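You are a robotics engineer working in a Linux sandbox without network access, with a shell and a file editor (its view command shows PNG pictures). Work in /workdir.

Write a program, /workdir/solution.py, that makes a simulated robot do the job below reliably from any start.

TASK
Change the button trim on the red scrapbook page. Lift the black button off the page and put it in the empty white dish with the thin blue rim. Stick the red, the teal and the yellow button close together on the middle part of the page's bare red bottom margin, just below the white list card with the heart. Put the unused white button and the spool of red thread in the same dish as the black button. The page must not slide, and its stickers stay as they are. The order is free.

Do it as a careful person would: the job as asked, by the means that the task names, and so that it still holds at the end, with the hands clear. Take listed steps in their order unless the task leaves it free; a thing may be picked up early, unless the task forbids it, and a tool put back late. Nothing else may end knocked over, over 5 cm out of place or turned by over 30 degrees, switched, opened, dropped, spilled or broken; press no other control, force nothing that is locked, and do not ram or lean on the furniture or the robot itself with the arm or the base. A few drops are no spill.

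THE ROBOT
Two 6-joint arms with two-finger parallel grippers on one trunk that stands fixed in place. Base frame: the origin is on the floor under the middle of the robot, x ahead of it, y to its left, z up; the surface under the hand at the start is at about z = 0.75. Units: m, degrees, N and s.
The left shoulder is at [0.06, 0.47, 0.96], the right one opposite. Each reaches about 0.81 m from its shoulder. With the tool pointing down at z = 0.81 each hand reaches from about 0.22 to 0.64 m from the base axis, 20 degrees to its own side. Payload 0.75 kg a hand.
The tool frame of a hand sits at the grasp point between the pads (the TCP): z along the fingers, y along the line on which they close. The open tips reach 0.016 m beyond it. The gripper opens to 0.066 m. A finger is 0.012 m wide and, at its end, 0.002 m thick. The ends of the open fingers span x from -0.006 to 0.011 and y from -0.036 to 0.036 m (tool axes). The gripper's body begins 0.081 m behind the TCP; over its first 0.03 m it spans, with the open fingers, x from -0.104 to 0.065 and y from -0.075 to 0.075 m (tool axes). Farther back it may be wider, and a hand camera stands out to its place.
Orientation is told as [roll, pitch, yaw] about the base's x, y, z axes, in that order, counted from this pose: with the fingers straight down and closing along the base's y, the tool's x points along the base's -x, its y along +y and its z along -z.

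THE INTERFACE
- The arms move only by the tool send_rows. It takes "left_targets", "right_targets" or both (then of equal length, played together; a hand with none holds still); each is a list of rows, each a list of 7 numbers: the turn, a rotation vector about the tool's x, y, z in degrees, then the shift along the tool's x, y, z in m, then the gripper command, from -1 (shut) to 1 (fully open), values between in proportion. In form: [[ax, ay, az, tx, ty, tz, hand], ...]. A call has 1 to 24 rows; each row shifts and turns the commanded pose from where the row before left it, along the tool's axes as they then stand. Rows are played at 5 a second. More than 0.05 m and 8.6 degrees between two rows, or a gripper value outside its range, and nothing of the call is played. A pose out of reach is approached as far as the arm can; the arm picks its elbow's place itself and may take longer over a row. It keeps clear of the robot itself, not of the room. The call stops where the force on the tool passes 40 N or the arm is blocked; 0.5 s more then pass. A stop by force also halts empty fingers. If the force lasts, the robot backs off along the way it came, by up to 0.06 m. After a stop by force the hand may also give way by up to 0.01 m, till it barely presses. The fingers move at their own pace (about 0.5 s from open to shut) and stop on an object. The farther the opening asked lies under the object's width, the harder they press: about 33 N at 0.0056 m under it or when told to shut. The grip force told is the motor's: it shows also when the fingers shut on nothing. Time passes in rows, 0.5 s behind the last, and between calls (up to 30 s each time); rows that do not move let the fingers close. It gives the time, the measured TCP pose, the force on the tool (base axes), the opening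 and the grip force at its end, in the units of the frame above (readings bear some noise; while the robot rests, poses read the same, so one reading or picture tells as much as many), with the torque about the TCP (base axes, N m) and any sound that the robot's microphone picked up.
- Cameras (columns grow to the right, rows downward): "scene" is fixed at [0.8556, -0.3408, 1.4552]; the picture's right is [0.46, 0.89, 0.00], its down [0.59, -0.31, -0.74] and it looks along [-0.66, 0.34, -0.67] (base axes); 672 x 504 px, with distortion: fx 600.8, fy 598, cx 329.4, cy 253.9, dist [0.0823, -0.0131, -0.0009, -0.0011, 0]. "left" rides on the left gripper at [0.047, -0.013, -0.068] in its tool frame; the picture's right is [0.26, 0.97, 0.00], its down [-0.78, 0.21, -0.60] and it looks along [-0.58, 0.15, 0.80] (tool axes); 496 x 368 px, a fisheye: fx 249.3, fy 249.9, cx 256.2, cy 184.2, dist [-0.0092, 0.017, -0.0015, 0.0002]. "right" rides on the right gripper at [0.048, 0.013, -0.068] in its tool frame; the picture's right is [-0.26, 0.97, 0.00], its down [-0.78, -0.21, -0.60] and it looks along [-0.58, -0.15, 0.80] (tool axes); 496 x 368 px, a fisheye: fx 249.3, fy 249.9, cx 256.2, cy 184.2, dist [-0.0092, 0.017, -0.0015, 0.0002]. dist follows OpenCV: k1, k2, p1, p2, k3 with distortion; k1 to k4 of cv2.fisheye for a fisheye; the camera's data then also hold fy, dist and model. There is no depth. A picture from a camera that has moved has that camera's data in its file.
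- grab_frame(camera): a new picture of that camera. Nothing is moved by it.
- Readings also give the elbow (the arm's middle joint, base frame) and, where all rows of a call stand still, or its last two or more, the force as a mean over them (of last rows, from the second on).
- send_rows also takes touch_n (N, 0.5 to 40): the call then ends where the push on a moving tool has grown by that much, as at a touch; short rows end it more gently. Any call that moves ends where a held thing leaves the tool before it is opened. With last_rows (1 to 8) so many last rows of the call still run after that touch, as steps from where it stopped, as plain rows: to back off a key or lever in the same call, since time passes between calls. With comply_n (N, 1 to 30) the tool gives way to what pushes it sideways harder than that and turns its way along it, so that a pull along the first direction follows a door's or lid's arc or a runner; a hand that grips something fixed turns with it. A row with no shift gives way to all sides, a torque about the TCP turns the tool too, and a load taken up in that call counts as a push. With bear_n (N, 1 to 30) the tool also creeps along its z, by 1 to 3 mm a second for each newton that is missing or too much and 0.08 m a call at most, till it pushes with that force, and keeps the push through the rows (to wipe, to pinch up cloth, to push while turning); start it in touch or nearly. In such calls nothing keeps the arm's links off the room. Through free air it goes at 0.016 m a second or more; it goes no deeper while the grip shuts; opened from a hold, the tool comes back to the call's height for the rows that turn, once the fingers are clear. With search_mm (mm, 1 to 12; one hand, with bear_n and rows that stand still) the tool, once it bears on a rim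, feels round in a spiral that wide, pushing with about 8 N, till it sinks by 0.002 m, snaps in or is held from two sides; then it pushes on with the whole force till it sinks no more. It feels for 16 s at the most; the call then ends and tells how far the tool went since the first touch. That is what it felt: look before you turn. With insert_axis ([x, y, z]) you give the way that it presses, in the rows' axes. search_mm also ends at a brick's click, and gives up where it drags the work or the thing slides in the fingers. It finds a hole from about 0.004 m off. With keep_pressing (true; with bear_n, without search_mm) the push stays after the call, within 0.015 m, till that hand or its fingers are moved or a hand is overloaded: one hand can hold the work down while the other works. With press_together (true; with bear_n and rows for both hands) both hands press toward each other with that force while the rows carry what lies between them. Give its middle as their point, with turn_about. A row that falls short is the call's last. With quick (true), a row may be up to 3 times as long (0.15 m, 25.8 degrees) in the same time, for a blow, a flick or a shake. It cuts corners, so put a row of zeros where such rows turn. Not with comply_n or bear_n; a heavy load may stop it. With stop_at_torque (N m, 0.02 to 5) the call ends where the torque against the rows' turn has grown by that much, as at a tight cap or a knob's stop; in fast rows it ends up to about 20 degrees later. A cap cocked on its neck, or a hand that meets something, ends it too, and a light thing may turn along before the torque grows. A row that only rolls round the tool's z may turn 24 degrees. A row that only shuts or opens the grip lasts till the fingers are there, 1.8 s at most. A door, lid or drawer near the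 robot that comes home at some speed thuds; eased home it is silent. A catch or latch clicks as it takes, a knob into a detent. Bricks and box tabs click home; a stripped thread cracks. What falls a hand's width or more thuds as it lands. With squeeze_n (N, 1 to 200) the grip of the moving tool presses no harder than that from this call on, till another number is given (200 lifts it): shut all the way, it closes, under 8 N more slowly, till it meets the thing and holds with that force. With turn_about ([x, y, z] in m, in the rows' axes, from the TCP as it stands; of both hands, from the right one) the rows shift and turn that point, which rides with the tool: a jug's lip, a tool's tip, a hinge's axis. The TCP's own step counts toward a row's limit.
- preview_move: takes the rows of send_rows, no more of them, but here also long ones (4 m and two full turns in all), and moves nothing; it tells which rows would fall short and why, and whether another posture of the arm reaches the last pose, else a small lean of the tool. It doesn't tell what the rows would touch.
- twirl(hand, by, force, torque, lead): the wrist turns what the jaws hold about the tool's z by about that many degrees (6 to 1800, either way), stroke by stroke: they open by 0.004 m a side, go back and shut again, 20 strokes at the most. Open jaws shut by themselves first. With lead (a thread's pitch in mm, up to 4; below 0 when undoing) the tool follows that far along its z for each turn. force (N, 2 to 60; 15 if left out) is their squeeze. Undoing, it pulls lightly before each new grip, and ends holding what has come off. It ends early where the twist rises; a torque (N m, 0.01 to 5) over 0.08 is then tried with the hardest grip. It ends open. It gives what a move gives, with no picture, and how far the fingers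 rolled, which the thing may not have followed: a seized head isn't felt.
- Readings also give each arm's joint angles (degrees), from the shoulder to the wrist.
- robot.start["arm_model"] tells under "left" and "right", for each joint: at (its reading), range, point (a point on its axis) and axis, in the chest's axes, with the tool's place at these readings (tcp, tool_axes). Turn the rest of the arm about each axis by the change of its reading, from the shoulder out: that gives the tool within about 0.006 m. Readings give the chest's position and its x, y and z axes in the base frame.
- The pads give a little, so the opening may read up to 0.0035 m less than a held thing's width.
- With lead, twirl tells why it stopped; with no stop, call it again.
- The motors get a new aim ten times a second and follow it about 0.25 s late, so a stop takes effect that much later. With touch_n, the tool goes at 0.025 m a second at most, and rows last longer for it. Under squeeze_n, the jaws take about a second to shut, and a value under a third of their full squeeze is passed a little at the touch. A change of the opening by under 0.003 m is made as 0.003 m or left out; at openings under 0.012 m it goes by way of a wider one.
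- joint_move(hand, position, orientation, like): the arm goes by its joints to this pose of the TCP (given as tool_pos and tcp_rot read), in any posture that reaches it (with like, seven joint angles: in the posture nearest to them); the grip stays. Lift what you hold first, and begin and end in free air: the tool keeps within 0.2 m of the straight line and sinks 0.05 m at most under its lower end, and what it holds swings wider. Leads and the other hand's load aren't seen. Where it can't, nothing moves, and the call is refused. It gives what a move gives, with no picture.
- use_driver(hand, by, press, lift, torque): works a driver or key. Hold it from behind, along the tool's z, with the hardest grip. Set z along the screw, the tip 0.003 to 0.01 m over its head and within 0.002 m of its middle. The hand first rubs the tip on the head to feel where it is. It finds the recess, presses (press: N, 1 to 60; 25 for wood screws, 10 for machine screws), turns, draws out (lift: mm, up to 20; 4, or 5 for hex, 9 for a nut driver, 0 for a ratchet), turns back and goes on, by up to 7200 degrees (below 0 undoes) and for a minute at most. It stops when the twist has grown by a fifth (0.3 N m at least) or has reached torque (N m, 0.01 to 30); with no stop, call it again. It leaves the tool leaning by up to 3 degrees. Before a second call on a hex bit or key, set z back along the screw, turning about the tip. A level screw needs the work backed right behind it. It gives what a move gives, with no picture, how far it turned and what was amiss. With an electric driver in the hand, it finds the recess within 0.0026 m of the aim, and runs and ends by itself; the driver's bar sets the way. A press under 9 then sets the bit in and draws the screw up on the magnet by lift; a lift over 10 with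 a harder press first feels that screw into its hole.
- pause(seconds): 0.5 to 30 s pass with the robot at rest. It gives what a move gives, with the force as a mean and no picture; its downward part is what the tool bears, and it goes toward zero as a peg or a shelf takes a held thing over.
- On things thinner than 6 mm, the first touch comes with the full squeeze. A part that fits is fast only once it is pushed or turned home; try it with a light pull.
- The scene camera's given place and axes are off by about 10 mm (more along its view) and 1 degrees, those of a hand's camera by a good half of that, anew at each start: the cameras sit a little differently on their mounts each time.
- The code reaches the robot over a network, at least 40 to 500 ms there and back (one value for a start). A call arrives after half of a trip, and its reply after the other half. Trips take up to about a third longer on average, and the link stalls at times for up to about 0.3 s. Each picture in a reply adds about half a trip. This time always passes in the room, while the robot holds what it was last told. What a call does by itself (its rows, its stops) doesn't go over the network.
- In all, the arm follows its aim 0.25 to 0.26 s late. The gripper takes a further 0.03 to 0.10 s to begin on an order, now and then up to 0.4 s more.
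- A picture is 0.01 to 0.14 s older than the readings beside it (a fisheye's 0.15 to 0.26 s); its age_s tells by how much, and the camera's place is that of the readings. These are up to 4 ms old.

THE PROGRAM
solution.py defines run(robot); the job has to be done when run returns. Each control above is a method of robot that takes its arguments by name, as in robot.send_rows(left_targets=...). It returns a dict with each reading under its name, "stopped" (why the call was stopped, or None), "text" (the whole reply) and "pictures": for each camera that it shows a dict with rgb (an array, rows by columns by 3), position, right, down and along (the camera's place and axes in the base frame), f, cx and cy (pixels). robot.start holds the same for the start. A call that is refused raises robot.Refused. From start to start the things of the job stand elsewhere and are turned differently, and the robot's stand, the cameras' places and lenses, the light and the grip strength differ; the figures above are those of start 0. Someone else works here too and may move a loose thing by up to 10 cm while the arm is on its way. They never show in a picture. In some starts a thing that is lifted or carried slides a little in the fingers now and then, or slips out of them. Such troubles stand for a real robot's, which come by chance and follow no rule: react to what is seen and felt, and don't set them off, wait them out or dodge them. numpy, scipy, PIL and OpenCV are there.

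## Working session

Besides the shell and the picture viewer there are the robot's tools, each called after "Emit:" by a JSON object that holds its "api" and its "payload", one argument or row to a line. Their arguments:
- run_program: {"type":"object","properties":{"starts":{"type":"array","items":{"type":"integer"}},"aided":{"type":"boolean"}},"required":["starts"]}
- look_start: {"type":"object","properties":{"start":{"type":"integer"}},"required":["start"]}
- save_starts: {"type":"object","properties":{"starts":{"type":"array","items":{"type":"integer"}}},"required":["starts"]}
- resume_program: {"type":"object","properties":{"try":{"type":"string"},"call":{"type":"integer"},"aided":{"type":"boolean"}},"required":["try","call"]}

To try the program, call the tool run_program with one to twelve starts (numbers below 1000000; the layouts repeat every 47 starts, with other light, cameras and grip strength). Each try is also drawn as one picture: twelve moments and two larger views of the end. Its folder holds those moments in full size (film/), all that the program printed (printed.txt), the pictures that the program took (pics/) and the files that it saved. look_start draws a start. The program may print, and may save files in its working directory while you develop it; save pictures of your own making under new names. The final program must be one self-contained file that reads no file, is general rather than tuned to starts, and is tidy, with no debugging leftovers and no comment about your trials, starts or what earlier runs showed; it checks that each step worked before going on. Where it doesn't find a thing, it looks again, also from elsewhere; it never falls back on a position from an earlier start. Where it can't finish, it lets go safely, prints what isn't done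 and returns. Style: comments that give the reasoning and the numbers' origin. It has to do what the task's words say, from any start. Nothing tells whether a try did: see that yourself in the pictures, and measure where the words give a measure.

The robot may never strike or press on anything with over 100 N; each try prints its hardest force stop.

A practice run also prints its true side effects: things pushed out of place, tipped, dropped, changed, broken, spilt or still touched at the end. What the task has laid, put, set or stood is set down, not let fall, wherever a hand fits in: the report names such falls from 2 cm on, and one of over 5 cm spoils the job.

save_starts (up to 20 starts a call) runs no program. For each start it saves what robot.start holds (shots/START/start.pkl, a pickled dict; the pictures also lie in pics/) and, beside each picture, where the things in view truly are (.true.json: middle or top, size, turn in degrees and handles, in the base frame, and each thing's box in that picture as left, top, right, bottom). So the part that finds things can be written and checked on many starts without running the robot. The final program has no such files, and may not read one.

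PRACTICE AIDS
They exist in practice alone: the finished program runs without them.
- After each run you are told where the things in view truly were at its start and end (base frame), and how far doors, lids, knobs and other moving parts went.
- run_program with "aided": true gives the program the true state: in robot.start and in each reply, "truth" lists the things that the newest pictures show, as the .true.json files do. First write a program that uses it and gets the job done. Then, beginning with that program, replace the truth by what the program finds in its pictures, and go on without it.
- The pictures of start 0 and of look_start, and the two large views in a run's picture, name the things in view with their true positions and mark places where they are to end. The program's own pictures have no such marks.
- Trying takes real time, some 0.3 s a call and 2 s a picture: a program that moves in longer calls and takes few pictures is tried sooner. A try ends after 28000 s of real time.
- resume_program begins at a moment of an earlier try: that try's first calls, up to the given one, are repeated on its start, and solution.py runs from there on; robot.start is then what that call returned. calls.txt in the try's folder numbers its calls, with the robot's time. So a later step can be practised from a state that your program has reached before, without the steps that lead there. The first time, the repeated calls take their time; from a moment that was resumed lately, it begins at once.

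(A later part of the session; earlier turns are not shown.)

```bash
cd /workdir && wc -l src/*.py dev/*.py && cat src/1_geom.py src/2_arm.py
```

```text
  216 src/1_geom.py
  125 src/2_arm.py
  136 src/3_calib.py
  101 src/4_page.py
  156 src/5_things.py
   76 src/6_plan.py
   34 dev/base.py
   77 dev/bundle.py
   37 dev/cam.py
    7 dev/data.py
   17 dev/dbg.py
   54 dev/exp1.py
   44 dev/exp2.py
   56 dev/exp3.py
   28 dev/expbase.py
   67 dev/fing.py
   34 dev/kin.py
   15 dev/mont.py
   15 dev/replay.py
   68 dev/rk.py
   13 dev/tdet.py
   11 dev/tnear.py
   15 dev/tpage.py
   18 dev/truth.py
 1420 total
"""Change the button trim on a scrapbook page.

The arms' readings are a centimetre and some degrees off, so the program first calibrates joints and
cameras against the print on the page and against its own fingertips. Each thing is then taken and set
down under the eye of the hand's camera, with the fingers leaning away from the shoulder: upright they
do not reach the page. Units: metres, degrees, newtons; base frame unless told otherwise.
"""
import collections
import itertools

import cv2
import numpy as np
from scipy import ndimage
from scipy.optimize import least_squares
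from scipy.spatial.transform import Rotation

TABLE = 0.75                    # the work surface, as given
PAPER = TABLE + 0.0003          # the page's red paper; its photos and cards lie up to 5 mm higher
UP = np.array([0.0, 0.0, 1.0])

# Outline of a finger's end in the tool frame, with y counted outward from the pad: far end and near end of
# the back's edge, the two corners of the tip, far end of the pad's edge. Measured in the hand cameras.
FINGER = np.array([[13.46, 11.76, -8.0], [8.42, 1.97, 16.0], [5.81, 0.07, 16.06],
                   [-1.27, -0.04, 15.86], [-12.24, 2.98, -15.0]]) / 1000
TIP = np.array([-0.0013, 0.0, 0.016])   # between the two tip corners that are lowest when the hand leans
FULL_GAP = 0.066
SQUEEZE = 20                    # holds a button against a 5 N press, and leaves the thread undented


class Trouble(Exception):
    """A step did not work out; the text says what was seen."""


class Halt(Trouble):
    """The robot ended a move early."""


# ---------------------------------------------------------------- geometry

def turn(axis, degrees):
    """Rotation matrix about x, y or z (axis 0, 1 or 2)."""
    c, s = np.cos(np.radians(degrees)), np.sin(np.radians(degrees))
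    i, j = (axis + 1) % 3, (axis + 2) % 3
    m = np.eye(3)
    m[i, i], m[i, j], m[j, i], m[j, j] = c, -s, s, c
    return m


def twist(vector):
    """Rotation matrix of a rotation vector in degrees."""
    return cv2.Rodrigues(np.radians(np.asarray(vector, float)))[0]


def unit(degrees):
    """Level unit vector(s) of a compass direction."""
    return np.stack([np.cos(np.radians(degrees)), np.sin(np.radians(degrees))], -1)


def bearing(vector):
    return np.degrees(np.arctan2(vector[1], vector[0]))


def wrap(degrees):
    return (degrees + 180) % 360 - 180


def at(xy, z):
    """Point(s) above xy at height z."""
    xy = np.asarray(xy, float)[..., :2]
    return np.concatenate([xy, np.broadcast_to(z, xy.shape[:-1])[..., None]], -1)


def apart(a, b):
    """Level distance."""
    return np.linalg.norm(np.asarray(a)[..., :2] - np.asarray(b)[..., :2], axis=-1)


def leaning(heading, tilt):
    """Tool axes with the fingers pointing tilt degrees off the vertical toward heading.

    The jaws close level, across the heading, and the hand's camera is on top: at a tilt of 29 degrees it
    looks straight down on the fingertips.
    """
    return turn(2, heading) @ turn(1, -tilt) @ np.diag([1.0, -1.0, -1.0])


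class Chain:
    """Kinematics of one arm. Joints: swing, lift, elbow bend, forearm roll, wrist bend, hand roll."""

    TOOL = turn(1, 90)      # tool axes in the forearm's frame with a straight wrist

    def __init__(self, start, side):
        model = start["arm_model"][side]
        points = np.array(model["point"])
        self.shoulder = points[1] + start["chest position"]
        self.upper = np.linalg.norm(points[3] - points[1])
        self.fore = np.linalg.norm(points[5] - points[3])
        self.hand = np.linalg.norm(model["tcp"] - points[5])

    def forward(self, q):
        swing = turn(2, q[0])
        forearm = swing @ turn(1, q[2] - q[1])
        axes = forearm @ turn(0, q[3]) @ turn(1, q[4]) @ turn(0, q[5]) @ self.TOOL
        elbow = self.shoulder + self.upper * (swing @ turn(1, -q[1]))[:, 0]
        return elbow + self.fore * forearm[:, 0] + self.hand * axes[:, 2], axes

    def inverse(self, position, axes):
        """Joints with the elbow up and the wrist bent down; beyond reach the elbow comes out straight."""
        wrist = position - self.hand * axes[:, 2] - self.shoulder
        span, a, b = np.linalg.norm(wrist), self.upper, self.fore
        bend = np.arccos(np.clip((span ** 2 - a * a - b * b) / (2 * a * b), -1, 1))
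        lift = np.degrees(np.arcsin(wrist[2] / span) + np.arctan2(b * np.sin(bend), a + b * np.cos(bend)))
        swing, bend = bearing(wrist), np.degrees(bend)
        m = (turn(2, swing) @ turn(1, bend - lift)).T @ axes @ self.TOOL.T
        wrist_joints = np.arctan2([m[1, 0], np.hypot(m[0, 1], m[0, 2]), m[0, 1]], [-m[2, 0], m[0, 0], m[0, 2]])
        return np.r_[swing, lift, bend, np.degrees(wrist_joints)]


# ---------------------------------------------------------------- cameras

def sample(image, pixels):
    """Image values (all channels) at fractional pixels of any shape."""
    flat = np.nan_to_num(pixels).astype(np.float32)
    rows = flat.reshape(-1, flat.shape[-2], 2)
    values = cv2.remap(image, rows, None, cv2.INTER_LINEAR, borderMode=cv2.BORDER_CONSTANT)
    return values.reshape(pixels.shape[:-1] + image.shape[2:])


class View:
    """A picture with its lens. Its pose follows the owner's calibration (an Arm or the SceneCamera)."""

    def __init__(self, picture, owner, q=None, gap=None):
        self.rgb = np.asarray(picture["rgb"], np.float32)
        self.focal = np.array([picture["f"], picture.get("fy", picture["f"])])
        self.middle = np.array([picture["cx"], picture["cy"]])
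        self.dist = np.array(picture.get("dist", np.zeros(5)), float)
        self.fisheye = picture.get("model") == "fisheye"
        self.owner, self.q, self.gap = owner, q, gap
        self.features = None
        self.place()
        self.valid = self.usable_pixels()

    def place(self):
        self.position, self.axes = self.owner.camera_pose(self.q, self.owner.errors)

    def pixels(self, rays):
        """Pixels of directions given in the camera's axes."""
        d, across = self.dist, np.hypot(rays[..., 0], rays[..., 1]) + 1e-12
        angle = np.arctan2(across, rays[..., 2])
        if self.fisheye:
            t = np.minimum(angle, 1.6) ** 2
            flat = rays[..., :2] * (angle * (1 + t * (d[0] + t * (d[1] + t * (d[2] + t * d[3])))) / across)[..., None]
        else:
            radius = np.tan(np.minimum(angle, 0.9))     # the lens formula holds only near the picture
            x, y, t = rays[..., 0] * radius / across, rays[..., 1] * radius / across, radius ** 2
            k = 1 + t * (d[0] + t * (d[1] + t * d[4]))
            flat = np.stack([x * k + 2 * d[2] * x * y + d[3] * (t + 2 * x * x),
                             y * k + d[2] * (t + 2 * y * y) + 2 * d[3] * x * y], -1)
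        return flat * self.focal + self.middle

    def project(self, points):
        return self.pixels((points - self.position) @ self.axes)

    def usable_pixels(self):
        """1 where the picture shows the room: not the fingers, nor the fisheye's dark corners."""
        valid = np.zeros(self.rgb.shape[:2], np.float32)
        valid[2:-2, 2:-2] = 1
        if self.q is None:
            return valid
        rows, columns = np.indices(valid.shape)
        valid[np.hypot(columns - self.middle[0], rows - self.middle[1]) > 1.04 * self.focal[0]] = 0
        position, axes = self.owner.mount(self.owner.errors)
        bulk = np.vstack([[[0.02, 0.08, -0.07], [0.022, 0.028, -0.042]], FINGER, [[-0.03, 0.004, -0.07], [-0.03, 0.08, -0.07]]])
        for side in (1, -1):
            corners = (bulk + [0, self.gap / 2, 0]) * [1, side, 1]
            outline = np.concatenate([np.linspace(a, b, 8) for a, b in zip(corners, np.roll(corners, -1, 0))])
            outline = np.round(self.pixels((outline - position) @ axes)).astype(np.int32)
            cv2.fillPoly(valid, [outline], 0)
            cv2.polylines(valid, [outline], True, 0, 5)
        return valid

    def colours(self, points):
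        """Colours at points in the room, and whether the picture shows each."""
        pixels = self.project(points)
        return sample(self.rgb, pixels), sample(self.valid, pixels) > 0.99


class Grid:
    """A square patch of the table as an image: rows run along x, columns along y."""

    def __init__(self, middle, half, step):
        self.step, self.corner = step, np.asarray(middle)[:2] - half
        count = np.round(2 * np.broadcast_to(half, 2) / step).astype(int) + 1
        self.xy = self.corner + step * np.moveaxis(np.indices(count), 0, -1)

    def picture(self, view, z):
        """What the view shows of the level plane at height z, as seen from straight above."""
        return view.colours(at(self.xy, z))


def picture_pose(picture):
    axes = np.column_stack([picture["right"], picture["down"], picture["along"]])
    return np.array(picture["position"], float), Rotation.from_matrix(axes).as_matrix()


class SceneCamera:
    """The fixed camera; errors are its shift (mm) and its turn (degrees) from the given pose."""

    SPREAD = np.array([10, 10, 10, 1, 1, 1.0])      # as given for this camera

    def __init__(self, picture):
        self.position, self.axes = picture_pose(picture)
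        self.errors = np.zeros(6)

    def camera_pose(self, _, errors):
        return self.position + errors[:3] / 1000, twist(errors[3:]) @ self.axes
# ---------------------------------------------------------------- the arms

class Arm:
    """One arm with its camera. Joint vectors q are as read; points and axes are true, by the calibration.

    errors: six joint offsets (degrees), then the camera's shift (mm) and turn (degrees) on its mount.
    """

    SPREAD = np.array([1.5, 1, 1, 2.5, 2, 2, 5, 5, 5, 0.4, 0.4, 0.5])
    # How far a joint's command must come back before friction lets the joint turn round: a little under
    # what the readings show, so that a correction falls short rather than overshoots.
    PLAY = np.array([0.25, 2.0, 0.7, 0.6, 0.5, 0.6])

    def __init__(self, robot, side):
        self.robot, self.side, self.chain = robot, side, Chain(robot.start, side)
        self.outward = 1 if side == "left" else -1
        self.errors = np.zeros(12)
        self.read(robot.start)
        position, axes = self.chain.forward(self.q)
        camera, camera_axes = picture_pose(robot.start["pictures"][side])
        self.given_mount = (camera - position) @ axes, axes.T @ camera_axes
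        self.command = self.q.copy()
        self.opening = FULL_GAP
        self.lead = np.array([-self.PLAY / 2, self.PLAY / 2])   # command minus reading, moving back and forth
        self.lead[:, 1] += 0.5                                  # the arm's weight makes the lift joint sag

    def read(self, reply):
        # The pose is told ten times finer than the joint angles, so the joints are taken from it.
        roll, pitch, yaw = reply[self.side + "_tcp_rot"]
        axes = turn(2, yaw) @ turn(1, pitch) @ turn(0, roll) @ np.diag([-1.0, 1.0, -1.0])
        self.q = self.chain.inverse(np.array(reply[self.side + "_tool_pos"]), axes)
        self.gap = reply[self.side + "_finger_gap"]

    def mount(self, errors):
        return self.given_mount[0] + errors[6:9] / 1000, twist(errors[9:]) @ self.given_mount[1]

    def camera_pose(self, q, errors):
        position, axes = self.chain.forward(q + errors[:6])
        shift, mount_axes = self.mount(errors)
        return position + axes @ shift, axes @ mount_axes

    def pose(self, q=None):
        """The true place of the fingertips and the tool's true axes."""
        position, axes = self.chain.forward((self.q if q is None else q) + self.errors[:6])
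        return position + axes @ TIP, axes

    @property
    def tip(self):
        return self.pose()[0]

    def joints(self, tip, axes):
        return self.chain.inverse(tip - axes @ TIP, axes) - self.errors[:6]

    def levers(self, q=None):
        """How the fingertips move (m per degree) with each joint, as columns."""
        q = self.q if q is None else q
        tip = self.pose(q)[0]
        return np.column_stack([(self.pose(q + 0.1 * e)[0] - tip) * 10 for e in np.eye(6)])

    def look(self):
        picture = self.robot.grab_frame(camera=self.side)["pictures"][self.side]
        return View(picture, self, self.q.copy(), self.gap)

    def play(self, commands, step=0.04, rests=2, **options):
        """Command a list of joint vectors, in rows of at most step and 7.5 degrees, then some rows of rest."""
        grip = float(np.clip(2 * self.opening / FULL_GAP - 1, -1, 1))

        def row(a, b):
            (position, axes), (next_position, next_axes) = self.chain.forward(a), self.chain.forward(b)
            return np.r_[Rotation.from_matrix(axes.T @ next_axes).as_rotvec(degrees=True), (next_position - position) @ axes]

        def rows_between(a, b):
            for count in itertools.count(1):
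                stations = np.linspace(a, b, count + 1)
                parts = np.array([row(*pair) for pair in zip(stations, stations[1:])])
                if np.linalg.norm(parts[:, :3], axis=1).max() < 7.5 and np.linalg.norm(parts[:, 3:], axis=1).max() < step:
                    return parts.tolist()

        commands = [self.command, *commands]
        rows = [part for pair in zip(commands, commands[1:]) for part in rows_between(*pair)] + [[0.0] * 6] * rests
        for part in np.array_split(rows, -(-len(rows) // 24)):
            reply = self.robot.send_rows(**{self.side + "_targets": [[*r, grip] for r in part.tolist()]}, **options)
            self.read(reply)
            if reply["stopped"] or "out of reach" in reply["text"]:
                self.command = self.q.copy()    # the robot takes its command back to where the hand got
                raise Halt(f"the {self.side} hand was {reply['stopped'] or 'sent out of reach'}")
        self.command = np.array(commands[-1])

    def follow(self, path, **options):
        """Move through joint vectors, leading each joint by what its friction needs in its direction."""
        lead, turned_at, sense, commands = self.command - self.q, self.q, np.zeros(6), []
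        for before, q in zip([self.q, *path], path):
            way = np.sign(q - before) * (abs(q - before) > 0.02)
            turned_at = np.where((way != 0) & (way != sense), before, turned_at)
            sense = np.where(way != 0, way, sense)
            lead = np.select([way > 0, way < 0], [np.maximum(lead, self.lead[1]), np.minimum(lead, self.lead[0])], lead)
            commands.append(q + lead)
        self.play(commands, **options)
        for joint in np.flatnonzero((self.q - turned_at) * sense > 0.1):
            forth, lag = int(sense[joint] > 0), (self.command - self.q)[joint]
            self.lead[forth, joint] = lag
            if joint != 1:      # the lift joint's friction grows with its load: one way tells little of the other
                self.lead[1 - forth, joint] = lag - sense[joint] * self.PLAY[joint]

    def nudge(self, goal):
        """A move of a few millimetres by swing, lift and wrist alone.

        The nearly straight elbow would have to turn far for it, and make the lift joint turn round.
        """
        joints, levers = [0, 1, 4], self.levers()
        change = np.zeros(6)
        change[joints] = np.linalg.solve(levers[:, joints], goal - self.tip)
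        change[abs(change) * np.linalg.norm(levers, axis=0) < 0.0004] = 0
        self.follow([self.q + change], step=0.006, rests=1)

    def lift_step(self, height):
        """The turn of the lift joint alone that raises the tips by height.

        Friction holds the other joints meanwhile, so the tips do not wander while they touch the page.
        """
        return np.eye(6)[1] * height / self.levers()[2, 1]

    def grip(self, opening):
        self.opening = opening
        self.play([], rests=2, squeeze_n=SQUEEZE)
```

```bash
cd /workdir && cat src/3_calib.py src/4_page.py
```

```text
# ---------------------------------------------------------------- calibration

def finger_outline(view, errors):
    """Pixels along the edges of both open fingers, and the normals that point off them."""
    position, axes = view.owner.mount(errors)
    pixels, normals = [], []
    for side in (1, -1):
        corners = (FINGER + [0, view.gap / 2, 0]) * [1, side, 1]
        for first, count in ((0, 10), (2, 6), (3, 12)):
            a, b = corners[first], corners[first + 1]
            points = a + np.linspace(0.15, 0.85, count)[:, None] * (b - a)
            edge = view.pixels((points - position) @ axes)
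            along = np.gradient(edge, axis=0) * side
            pixels.append(edge)
            normals.append(along[:, ::-1] * [-1, 1] / np.linalg.norm(along, axis=1)[:, None])
    return np.vstack(pixels), np.vstack(normals)


def find_fingers(views):
    """Find the open fingers' edges in one hand's pictures and fit the camera's mount to them.

    Returns the misfit (pixels) as a function of that arm's errors.
    """
    view, arm = views[0], views[0].owner
    # The background changes from picture to picture and is mostly light; the black fingers stay.
    light = np.percentile([v.rgb.max(2) for v in views], 75, axis=0).astype(np.float32)
    light = np.minimum(light / np.median(light[:80, 150:350]), 0.8)
    blurred = cv2.GaussianBlur(light, (0, 0), 1.5)
    # The mount is off by up to 15 mm, which is 40 pixels at the fingertips: first a plain search.
    shifts = np.array(list(itertools.product(range(-44, 45, 2), repeat=2)))[:, None]
    best = []
    for depth in range(-16, 17, 4):
        edge, normals = finger_outline(view, np.r_[np.zeros(8), depth, 0, 0, 0])
        step = (sample(blurred, edge + shifts + 3 * normals) - sample(blurred, edge + shifts - 3 * normals)).mean(1)
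        best.append((step.max(), edge + shifts[step.argmax()]))
    contrast, found = max(best, key=lambda entry: entry[0])
    if contrast < 0.15:
        raise Trouble(f"the {arm.side} camera does not show its fingers")

    def with_mount(mount):
        return np.r_[arm.errors[:6], mount, np.zeros(6 - len(mount))]

    mount = least_squares(lambda m: (finger_outline(view, with_mount(m))[0] - found).ravel(), np.zeros(3)).x
    mount = np.r_[mount, 0, 0, 0]
    sharp = cv2.GaussianBlur(light, (0, 0), 0.7)
    for width in (5, 3, 2):
        edge, normals = finger_outline(view, with_mount(mount))
        offsets = np.arange(-width, width + 0.01, 0.1)
        across = edge[:, None] + offsets[:, None] * normals[:, None]
        step = sample(sharp, across + 0.7 * normals[:, None]) - sample(sharp, across - 0.7 * normals[:, None])
        found = edge + offsets[step.argmax(1)][:, None] * normals

        def misfit(errors, found=found, normals=normals):
            return ((finger_outline(view, errors)[0] - found) * normals).sum(1)

        mount = least_squares(lambda m: np.r_[misfit(with_mount(m)) / 0.5, m / arm.SPREAD[6:]], mount, loss="soft_l1").x
    arm.errors = with_mount(mount)
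    return misfit


class Calibration:
    """Fits the joints' offsets and the cameras' mounts so that all pictures agree on the flat page."""

    def __init__(self, owners):
        self.owners, self.views, self.pairs, self.fingers = owners, [], [], {}
        self.sift = cv2.SIFT_create(1500, contrastThreshold=0.02)

    def describe(self, view, page):
        """Features of the page's print: place, ray, descriptor, and whether each is on the red paper."""
        grid = Grid(page.middle, 0.21, 0.0007)
        rgb, valid = grid.picture(view, PAPER)
        valid &= page.covers(grid.xy, 0.02)
        mask = cv2.erode(valid.astype(np.uint8), np.ones((15, 15), np.uint8))
        points, descriptors = self.sift.detectAndCompute(rgb.mean(2).astype(np.uint8), mask)
        if len(points) < 20:
            return None
        xy = grid.corner + grid.step * np.array([point.pt[::-1] for point in points])
        rays = (at(xy, PAPER) - view.position) @ view.axes
        red = cv2.blur((rgb[..., 0] > 1.4 * rgb[..., 1:].max(2)).astype(np.float32), (15, 15))
        on_paper = red[tuple(np.round((xy - grid.corner) / grid.step).astype(int).T)] > 0.6
        return xy, rays / np.linalg.norm(rays, axis=1)[:, None], descriptors, on_paper

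    @staticmethod
    def match(a, b):
        """Rays of the same spots of print in two views, or None."""
        pairs = np.array([(m.queryIdx, m.trainIdx) for m, second in cv2.BFMatcher().knnMatch(a[2], b[2], k=2)
                          if m.distance < 0.75 * second.distance and apart(a[0][m.queryIdx], b[0][m.trainIdx]) < 0.07])
        if len(pairs) < 20:
            return None
        _, agree = cv2.findHomography(a[0][pairs[:, 0]] * 1000, b[0][pairs[:, 1]] * 1000, cv2.RANSAC, 1.5)
        if agree is None or agree.sum() < 20:
            return None
        pairs = pairs[agree[:, 0] > 0]
        on_paper = a[3][pairs[:, 0]]
        pairs = np.vstack([part[::len(part) // 30 + 1] for part in (pairs[on_paper], pairs[~on_paper])])
        return a[1][pairs[:, 0]], b[1][pairs[:, 1]], a[3][pairs[:, 0]]

    def add(self, view, page):
        view.features = self.describe(view, page)
        if view.features is None:
            return
        for other in self.views:
            rays = self.match(view.features, other.features)
            if rays is not None:
                self.pairs.append((view, other, *rays))
        self.views.append(view)

    def links(self, owner):
        """How many pairs of this owner's own views share print."""
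        return sum(a.owner is owner and b.owner is owner for a, b, *_ in self.pairs)

    def misfit(self, vector):
        errors = dict(zip(self.owners, np.split(vector, np.cumsum([len(o.errors) for o in self.owners])[:-1])))
        poses = {view: view.owner.camera_pose(view.q, errors[view.owner]) for view in self.views}
        parts = []
        for a, b, rays_a, rays_b, on_paper in self.pairs:
            spots, slopes, pixel = [], [], []
            for view, rays in ((a, rays_a), (b, rays_b)):
                position, rays = poses[view][0], rays @ poses[view][1].T
                slopes.append(rays[:, :2] / rays[:, 2:])
                spots.append(position[:2] + (PAPER - position[2]) * slopes[-1])
                pixel.append((PAPER - position[2]) / rays[:, 2] / view.focal[0])
            gap, parallax, noise = spots[0] - spots[1], slopes[0] - slopes[1], 0.5 * np.hypot(*pixel)
            # Print off the red paper lies at an unknown height: leave out what a height would explain.
            height = ~on_paper * (gap * parallax).sum(1) / ((parallax ** 2).sum(1) + (noise / 0.005) ** 2)
            parts.append(((gap - height[:, None] * parallax) / noise[:, None]).ravel())
        parts += [misfit(errors[arm]) / 0.3 for arm, misfit in self.fingers.items()]
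        return np.concatenate(parts + [errors[owner] / owner.SPREAD for owner in self.owners])

    def solve(self):
        vector = np.concatenate([owner.errors for owner in self.owners])
        vector = least_squares(self.misfit, vector, loss="soft_l1", max_nfev=25, ftol=1e-5).x
        for owner in self.owners:
            owner.errors, vector = vector[:len(owner.errors)], vector[len(owner.errors):]
        for view in self.views:
            view.place()
# ---------------------------------------------------------------- the page

def ramp(value, low, high):
    """0 at low, 1 at high, linear between."""
    return np.clip((value - low) / (high - low), 0, 1)


def tints(rgb):
    """Red and blue against green as log ratios, which shade and exposure leave nearly alone."""
    logs = np.log(rgb + 8)
    return logs[..., 0] - logs[..., 1], logs[..., 2] - logs[..., 1]


def redness(rgb):
    red, blue = tints(rgb)
    return ramp(red, 0.25, 0.5) * ramp(blue, -0.45, -0.25)


def blueness(rgb):
    red, blue = tints(rgb)
    return ramp(blue - red, 0.4, 0.7) * ramp(blue, 0.1, 0.25)


class Page:
    """The 12 inch page. Its own frame: u to the right and v upward as one reads it, from its middle."""

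    HALF = 0.1525
    # What covers the red paper, as (left, right, bottom, top), measured on a flattened picture of the page:
    # left photo with its stickers, the strip beside it, typewriter, list card, right panel, dotted tab.
    COVERED = np.array([[-152.5, -33, -82, 98], [-152.5, -102, -123, 0], [-102, -49, -107, 0],
                        [-58, 17.5, -99, 4], [24, 152.5, -113, 94], [47.5, 86, -139, 117]]) / 1000
    SKIES = np.array([[-125, -33, -35, 57], [40, 110, -60, 87]]) / 1000     # the blue of the photos

    def __init__(self, views):
        """Search the whole table, at any turn, for the pattern of red paper and blue photos."""
        grid, patch = Grid((0.6, 0.0), np.array([0.5, 0.7]), 0.005), Grid((0, 0), 0.26, 0.005)
        pictures = [grid.picture(view, PAPER) for view in views]
        pictures = [(rgb, valid & (rgb.max(-1) > 60)) for rgb, valid in pictures]      # the arms are black
        count = sum(valid for _, valid in pictures)
        red, blue = (np.float32(sum(colour(rgb) * valid for rgb, valid in pictures) / np.maximum(count, 1))
                     for colour in (redness, blueness))

        def overlap(image, pattern):
            return cv2.filter2D(np.float32(image), -1, np.float32(pattern), borderType=cv2.BORDER_CONSTANT)

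        best = (0, None, None)
        for yaw in range(0, 360, 4):
            uv = patch.xy @ turn(2, yaw)[:2, :2]
            near = abs(uv).max(-1) < self.HALF + 0.03
            bare, sky = self.bare(uv, 0.005), self.inside(uv, self.SKIES, 0.005)
            # Colour where it belongs counts for the pose; colour elsewhere, or missing, counts against it.
            score = overlap(red, 2.6 * bare - near) + overlap(blue, 2.6 * sky - near) - 0.6 * overlap(count > 0, bare + sky)
            if score.max() > best[0]:
                best = score.max(), grid.xy.reshape(-1, 2)[score.argmax()], yaw
        self.score, self.middle, self.yaw = best
        if self.score * grid.step ** 2 < 0.004:     # the pattern has 0.045 square metres: a tenth of it will do
            raise Trouble("the red page is not to be seen")

    @staticmethod
    def inside(uv, boxes, blur):
        """1 within any of the boxes, 0 outside, with edges that are blur wide."""
        u, v = uv[..., :1], uv[..., 1:]
        depth = np.minimum(np.minimum(u - boxes[:, 0], boxes[:, 1] - u), np.minimum(v - boxes[:, 2], boxes[:, 3] - v))
        return ramp(depth.max(-1), -blur / 2, blur / 2)

    def bare(self, uv, blur):
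        return ramp(self.HALF - abs(uv).max(-1), -blur / 2, blur / 2) * (1 - self.inside(uv, self.COVERED, blur))

    def local(self, xy):
        return (np.asarray(xy)[..., :2] - self.middle) @ turn(2, self.yaw)[:2, :2]

    def world(self, uv):
        return self.middle + turn(2, self.yaw)[:2, :2] @ uv

    def covers(self, xy, margin=0.0):
        return abs(self.local(xy)).max(-1) < self.HALF + margin

    def refine(self, views):
        """Fit the outline of the bare red paper near the bottom margin; returns the share that agrees."""
        grid = Grid(self.world((0, -0.12)), 0.2, 0.0015)
        xy, red = [], []
        for view in views:
            rgb, valid = grid.picture(view, PAPER)
            # Closing fills in the white script, whose strokes are up to 3 mm wide.
            found = cv2.morphologyEx(np.float32(redness(rgb) * valid), cv2.MORPH_CLOSE, np.ones((3, 3)))
            valid = ndimage.binary_erosion(valid, iterations=2) & self.covers(grid.xy, 0.02) & (self.local(grid.xy)[..., 1] < -0.09)
            xy.append(grid.xy[valid])
            red.append(found[valid])
        xy, red = np.vstack(xy), np.concatenate(red)
        if red.sum() * grid.step ** 2 < 0.001:
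            return 0.0
        for blur in (0.02, 0.004):
            uv = self.local(xy)

            def misfit(change, uv=uv, blur=blur):
                return self.bare((uv - change[:2] / 1000) @ turn(2, change[2])[:2, :2], blur) - red

            change = least_squares(lambda c: np.r_[misfit(c), 0.1 * c], np.zeros(3), diff_step=0.01, max_nfev=15).x
            self.middle, self.yaw = self.world(change[:2] / 1000), self.yaw + change[2]
        wanted = self.bare(self.local(xy), 0.004)
        return np.minimum(wanted, red).sum() / np.maximum(wanted, red).sum()
```

```bash
cd /workdir && cat src/5_things.py src/6_plan.py
```

```text
# ---------------------------------------------------------------- the loose things

class Flat:
    """A view flattened at one height, in millimetres, for asking what lies around every second point of it."""

    RIM = 60        # the widest circle that is asked for

    def __init__(self, view, grid, z):
        self.view, self.xy = view, grid.xy[::2, ::2]
        rgb, valid = grid.picture(view, z)
        rgb[~valid] = np.nan
        self.red, self.blue = tints(rgb)
        # Log brightness, 0 for the white table, which fills the brightest tenth of any picture.
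        self.light = np.log((rgb.max(-1) + 8) / np.percentile(view.rgb.max(-1), 90))
        rays = at(self.xy, z) - view.position
        distance = np.linalg.norm(rays, axis=-1)
        self.pixel = distance * np.sqrt(distance / abs(rays[..., 2])) / view.focal[0]       # what a pixel covers

    def around(self, image, radius, count=24):
        """The image's values at count places on a circle about each point, along the first axis."""
        padded, (rows, columns) = np.pad(image, self.RIM, constant_values=np.nan), image.shape
        steps = self.RIM + np.round(1000 * radius * unit(np.arange(count) * 360 / count)).astype(int)
        return np.stack([padded[i:i + rows:2, j:j + columns:2] for i, j in steps])

    def tinted(self, tint):
        """1 where the colour has the given hue, though gloss may halve its strength; no tint stands for grey."""
        strength = np.hypot(*tint)
        if not strength:
            return ramp(np.hypot(self.red, self.blue), 0.3, 0.17)       # lamps and cameras tinge a grey by 0.1
        along, across = (self.red * tint[0] + self.blue * tint[1]) / strength, (self.red * tint[1] - self.blue * tint[0]) / strength
        return ramp(along / strength, 0.3, 0.5) * ramp(abs(across), 0.35, 0.2)

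    def darkest(self):
        return cv2.erode(np.nan_to_num(self.light, nan=9), np.ones((3, 3))) + 0 * self.light


def share(evidence):
    """Mean over a circle; NaN where less than half of the circle is in view."""
    count = np.isfinite(evidence).sum(0)
    return np.nansum(evidence, 0) / np.where(2 * count >= len(evidence), count, np.nan)


class Thing:
    """Something round. xy is where it was last seen, floor the height that it stands on."""

    HOLES = 0.0     # the radius within which its holes lie

    def __init__(self, name, diameter, height):
        self.name, self.radius, self.height = name, diameter / 2, height
        self.xy, self.floor = None, TABLE

    @property
    def top(self):
        return self.floor + self.height

    def surface(self, distance):
        """The height of its top at this distance from its middle."""
        return self.top

    def locate(self, views, middle, half, page, avoid=()):
        """Its likeliest place within a patch and how likely that is, from 0 to 1; sharper views count more."""
        grid = Grid(middle, np.asarray(half) + self.radius + 0.006, 0.001)
        total, weights = 0, 1e-9
        for view in views:
            flat = Flat(view, grid, self.top)
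            likeness = self.likeness(flat, page)
            weight = np.isfinite(likeness) * np.minimum(0.0012 / flat.pixel, 1) ** 3
            total, weights = total + np.nan_to_num(likeness) * weight, weights + weight
        score = total / (weights + 0.05) * (abs(flat.xy - np.asarray(middle)[:2]) <= half).all(-1)
        for spot in avoid:
            score[apart(flat.xy, spot) < 0.02] = 0
        best = np.unravel_index(score.argmax(), score.shape)
        return flat.xy[best], score[best]

    def centre(self, view, xy, z):
        """Its middle to a fraction of a millimetre: the centroid of its holes, with its top at height z."""
        for _ in range(3):
            grid = Grid(xy, self.HOLES + 0.0015, 0.0002)
            rgb, valid = grid.picture(view, z)
            light, near = np.log(rgb.max(-1) + 8), valid & (apart(grid.xy, xy) < self.HOLES + 0.0015)
            if not near.any():
                break
            darkness = np.percentile(light[near], 70) - light
            weights = near * np.maximum(darkness - 0.4 * darkness[near].max(), 0) + 1e-9
            xy = np.average(grid.xy.reshape(-1, 2), 0, weights.ravel())
        return xy


class Button(Thing):
    """5.5 mm thick, with four holes 2.3 mm wide on a radius of 3.8 mm. tint is as tints() gives it."""

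    HOLES = 0.005

    def __init__(self, name, diameter, tint, dark=False):
        super().__init__(name, diameter, 0.0055)
        self.tint, self.dark = tint, dark

    def likeness(self, flat, page):
        colour, darkest, white = flat.tinted(self.tint), flat.darkest(), not (self.dark or any(self.tint))
        if not any(self.tint):
            colour *= abs(self.dark - ramp(flat.light, -1.3, -0.95))
        face = flat.around(flat.light, 0.0078)
        plain = share(flat.around(colour, 0.0078) * flat.around(colour, 0.75 * self.radius) * ramp(abs(face - share(face)), 0.3, 0.15))
        if white:       # white on white shows only by the ring of shade around it, 5 to 20 % deep
            beyond = flat.around(flat.light, self.radius + 0.01)
            shade = np.minimum(face, beyond + 0.04) - flat.around(darkest, self.radius + 0.001)
            outline = share(ramp(shade, 0.02, 0.07) * ramp(abs(beyond - share(beyond)), 0.4, 0.2))
            plain *= outline * ramp(share(face) - share(flat.around(darkest, 0.003)), 0.01, 0.06)
        else:
            outline = share(1 - flat.around(colour, self.radius + 0.005))
        # Four dark spots a quarter turn apart, at any of six turns, with the face's own colour between them.
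        spots = flat.around(darkest, 0.0038).reshape(4, 6, *face.shape[1:]).max(0)
        between = np.roll(flat.around(flat.light, 0.0038), 3, 0).reshape(4, 6, *face.shape[1:]).mean(0)
        holes = np.nan_to_num(ramp((np.minimum(between, share(face)) - spots).max(0), 0.05, 0.3))
        # The page's print has all colours, so there the holes have to show.
        unprinted = ~page.covers(flat.xy, 0.005) | self.dark
        return np.maximum(unprinted * plain * outline ** 2 * (0.7 + 0.3 * holes), 0.7 * plain ** 4 * holes)


class Spool(Thing):
    """Standing: a white top with one hole 6.5 mm wide, above the red thread."""

    HOLES = 0.0035

    def likeness(self, flat, page):
        face = flat.around(flat.light, 0.009)
        plain = share(flat.around(flat.tinted((0, 0)) * ramp(flat.light, -1.5, -1.1), 0.009) * ramp(abs(face - share(face)), 0.3, 0.15))
        depth = share(face) - flat.around(flat.light, 0.001, 4).max(0)
        # Seen aslant, the thread shows beside the top; from straight above, the hole is black.
        toward = flat.view.position[:2] - flat.xy
        slant = np.linalg.norm(toward, axis=-1) / (flat.view.position[2] - self.top)
        toward /= np.linalg.norm(toward, axis=-1)[..., None] + 1e-9
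        (thread, seen), (left, _), (right, _) = (
            flat.view.colours(at(flat.xy + 0.012 * toward + aside * toward[..., ::-1] * (1, -1), self.floor + 0.014))
            for aside in (0, 0.02, -0.02))
        thread = redness(thread) * (1 - 0.6 * np.maximum(redness(left), redness(right)))
        likeness = plain * np.where(seen & (slant > 0.25), thread * ramp(depth, 0.03, 0.2), ramp(depth, 0.5, 1.0))
        return likeness * np.where(page.covers(flat.xy), 0.6, 1)


class Dish(Thing):
    """A shallow white bowl; found by touch, its flat bottom is 8 mm above the table and 60 mm wide."""

    BOTTOM, FLAT = 0.008, 0.03

    def surface(self, distance):
        return self.floor + np.interp(distance, (self.FLAT, self.radius), (self.BOTTOM, self.height))

    def likeness(self, flat, page):
        white = flat.tinted((0, 0)) * ramp(flat.light, -1.6, -1.2)
        inside, farther_in = flat.around(flat.light, self.radius - 0.0055, 36), flat.around(flat.light, self.radius - 0.0105, 36)
        rim = ramp(inside - flat.around(flat.darkest(), self.radius - 0.001, 36), 0.04, 0.14) * ramp(abs(inside - farther_in), 0.2, 0.1)
        return share(rim * flat.around(white, self.radius - 0.0055, 36)) ** 2 * np.nan_to_num(share(flat.around(white, 0.038)), nan=1)

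    def centre(self, view, xy, z):
        return xy
# ---------------------------------------------------------------- poses and routes

PLATFORM_FRONT, PLATFORM_TOP = 0.17, 0.83       # the robot's own deck, which overhangs the table's near edge
TILTS = (24, 28, 32, 35, 38)                    # at 38 degrees the hand's underside is 28 mm above the tips

Stance = collections.namedtuple("Stance", "cost heading tilt")


def hand_points(opening):
    """Points along the edges of the hand that may touch something, in the tool frame, from the tips."""
    finger = [(FINGER[3], (-0.022, 0.005, -0.045)), (FINGER[1], (0.022, 0.028, -0.042)), (FINGER[3], FINGER[1])]
    # The rail that the fingers ride on, and the housing that hangs under it, within the given outline.
    body = [((-0.035, 0, -0.081), (-0.035, 0.075, -0.081)), ((0.035, 0, -0.081), (0.035, 0.075, -0.081)),
            ((-0.104, 0, -0.097), (-0.104, 0.025, -0.097)), ((-0.112, 0.025, -0.12), (-0.06, 0.025, -0.085))]
    half = np.vstack([np.linspace(a, b, 7) + (0, opening / 2, 0) for a, b in finger] + [np.linspace(a, b, 5) for a, b in body])
    return np.vstack([half, half * (1, -1, 1)]) - TIP


def headroom(points, things, margin):
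    """The least height of the points above the things, and the deck, that lie within margin of them."""
    ground = np.where(points[:, 0] < PLATFORM_FRONT + margin, PLATFORM_TOP, 0.0)
    for thing in things:
        distance = apart(points, thing.xy)
        ground = np.where(distance < thing.radius + margin, np.maximum(ground, thing.surface(distance + margin)), ground)
    return (points[:, 2] - ground).min()


def strain(q):
    """How awkward a posture is: 0 at ease, infinite where it will not do.

    Near a straight elbow the joints' friction reads as a force of 40 N and stops the arm; near a straight
    wrist the two rolls swing about; the rolls end at 175 degrees.
    """
    _, _, elbow, forearm_roll, wrist, hand_roll = q
    if not (28 < elbow < 150 and 18 < wrist < 115 and max(abs(forearm_roll), abs(hand_roll)) < 165):
        return np.inf
    return (max(55 - elbow, 0) / 10) ** 2 + (max(elbow - 125, 0) / 15) ** 2 + (max(34 - wrist, 0) / 7) ** 2


def best_stance(arm, tip, opening, things, tilts=TILTS, dislike=lambda heading: 0.0):
    """The heading and tilt in which this arm has the most ease and room with its fingertips at tip."""
    best, points = Stance(np.inf, 0, tilts[0]), hand_points(opening)
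    radial = bearing(tip - arm.chain.shoulder)
    for tilt, offset in itertools.product(tilts, range(-120, 121, 4)):
        axes = leaning(radial + offset, tilt)
        # Headings turned toward the robot keep the hand's bulk off the deck, and need no long roll between them.
        cost = ((tilt - 31) / 6) ** 2 + min(((offset * arm.outward + 35) / 70) ** 2, 1.5)
        cost += strain(arm.joints(tip, axes)) + dislike(radial + offset)
        if cost < best.cost:
            placed = tip + points @ axes.T
            cost += sum(price for margin, price in ((0.015, 1), (0.008, 3), (0.003, 30)) if headroom(placed, things, margin) < margin / 3)
            best = min(best, Stance(cost, radial + offset, tilt))
    return best


def route(arm, goal, things, cruise, hanging=0.0):
    """Joint vectors that take the tips straight to those of goal, at the height cruise or over what is higher.

    The three wrist joints turn evenly, which keeps them off their ends; the other three carry the tips.
    """
    start, end = arm.tip, arm.pose(goal)[0]
    count = int(max(apart(start, end) / 0.025, abs(goal - arm.q)[3:].max() / 7)) + 2
    postures, line = np.linspace(arm.q, goal, count), np.linspace(start, end, count)

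    def carry(q, tip):
        for _ in range(3):
            q = q + np.r_[np.clip(np.linalg.solve(arm.levers(q)[:, :3], tip - arm.pose(q)[0]), -15, 15), 0, 0, 0]
        return q

    points = hand_points(arm.gap)
    for q, tip in zip(postures, line):
        placed = tip + points @ arm.pose(carry(q, tip))[1].T - hanging * UP
        # The arm tracks its path within about 12 mm.
        tip[2] += max(0.0, cruise - tip[2], 0.014 - headroom(placed, things, 0.02))
    line[:, 2] = (line[:, 2] - np.maximum(apart(line[:, None], line) - 0.025, 0)).max(1)     # climb early, at 45 degrees
    return [carry(q, tip) for q, tip in zip(postures, line)] + [goal]
```

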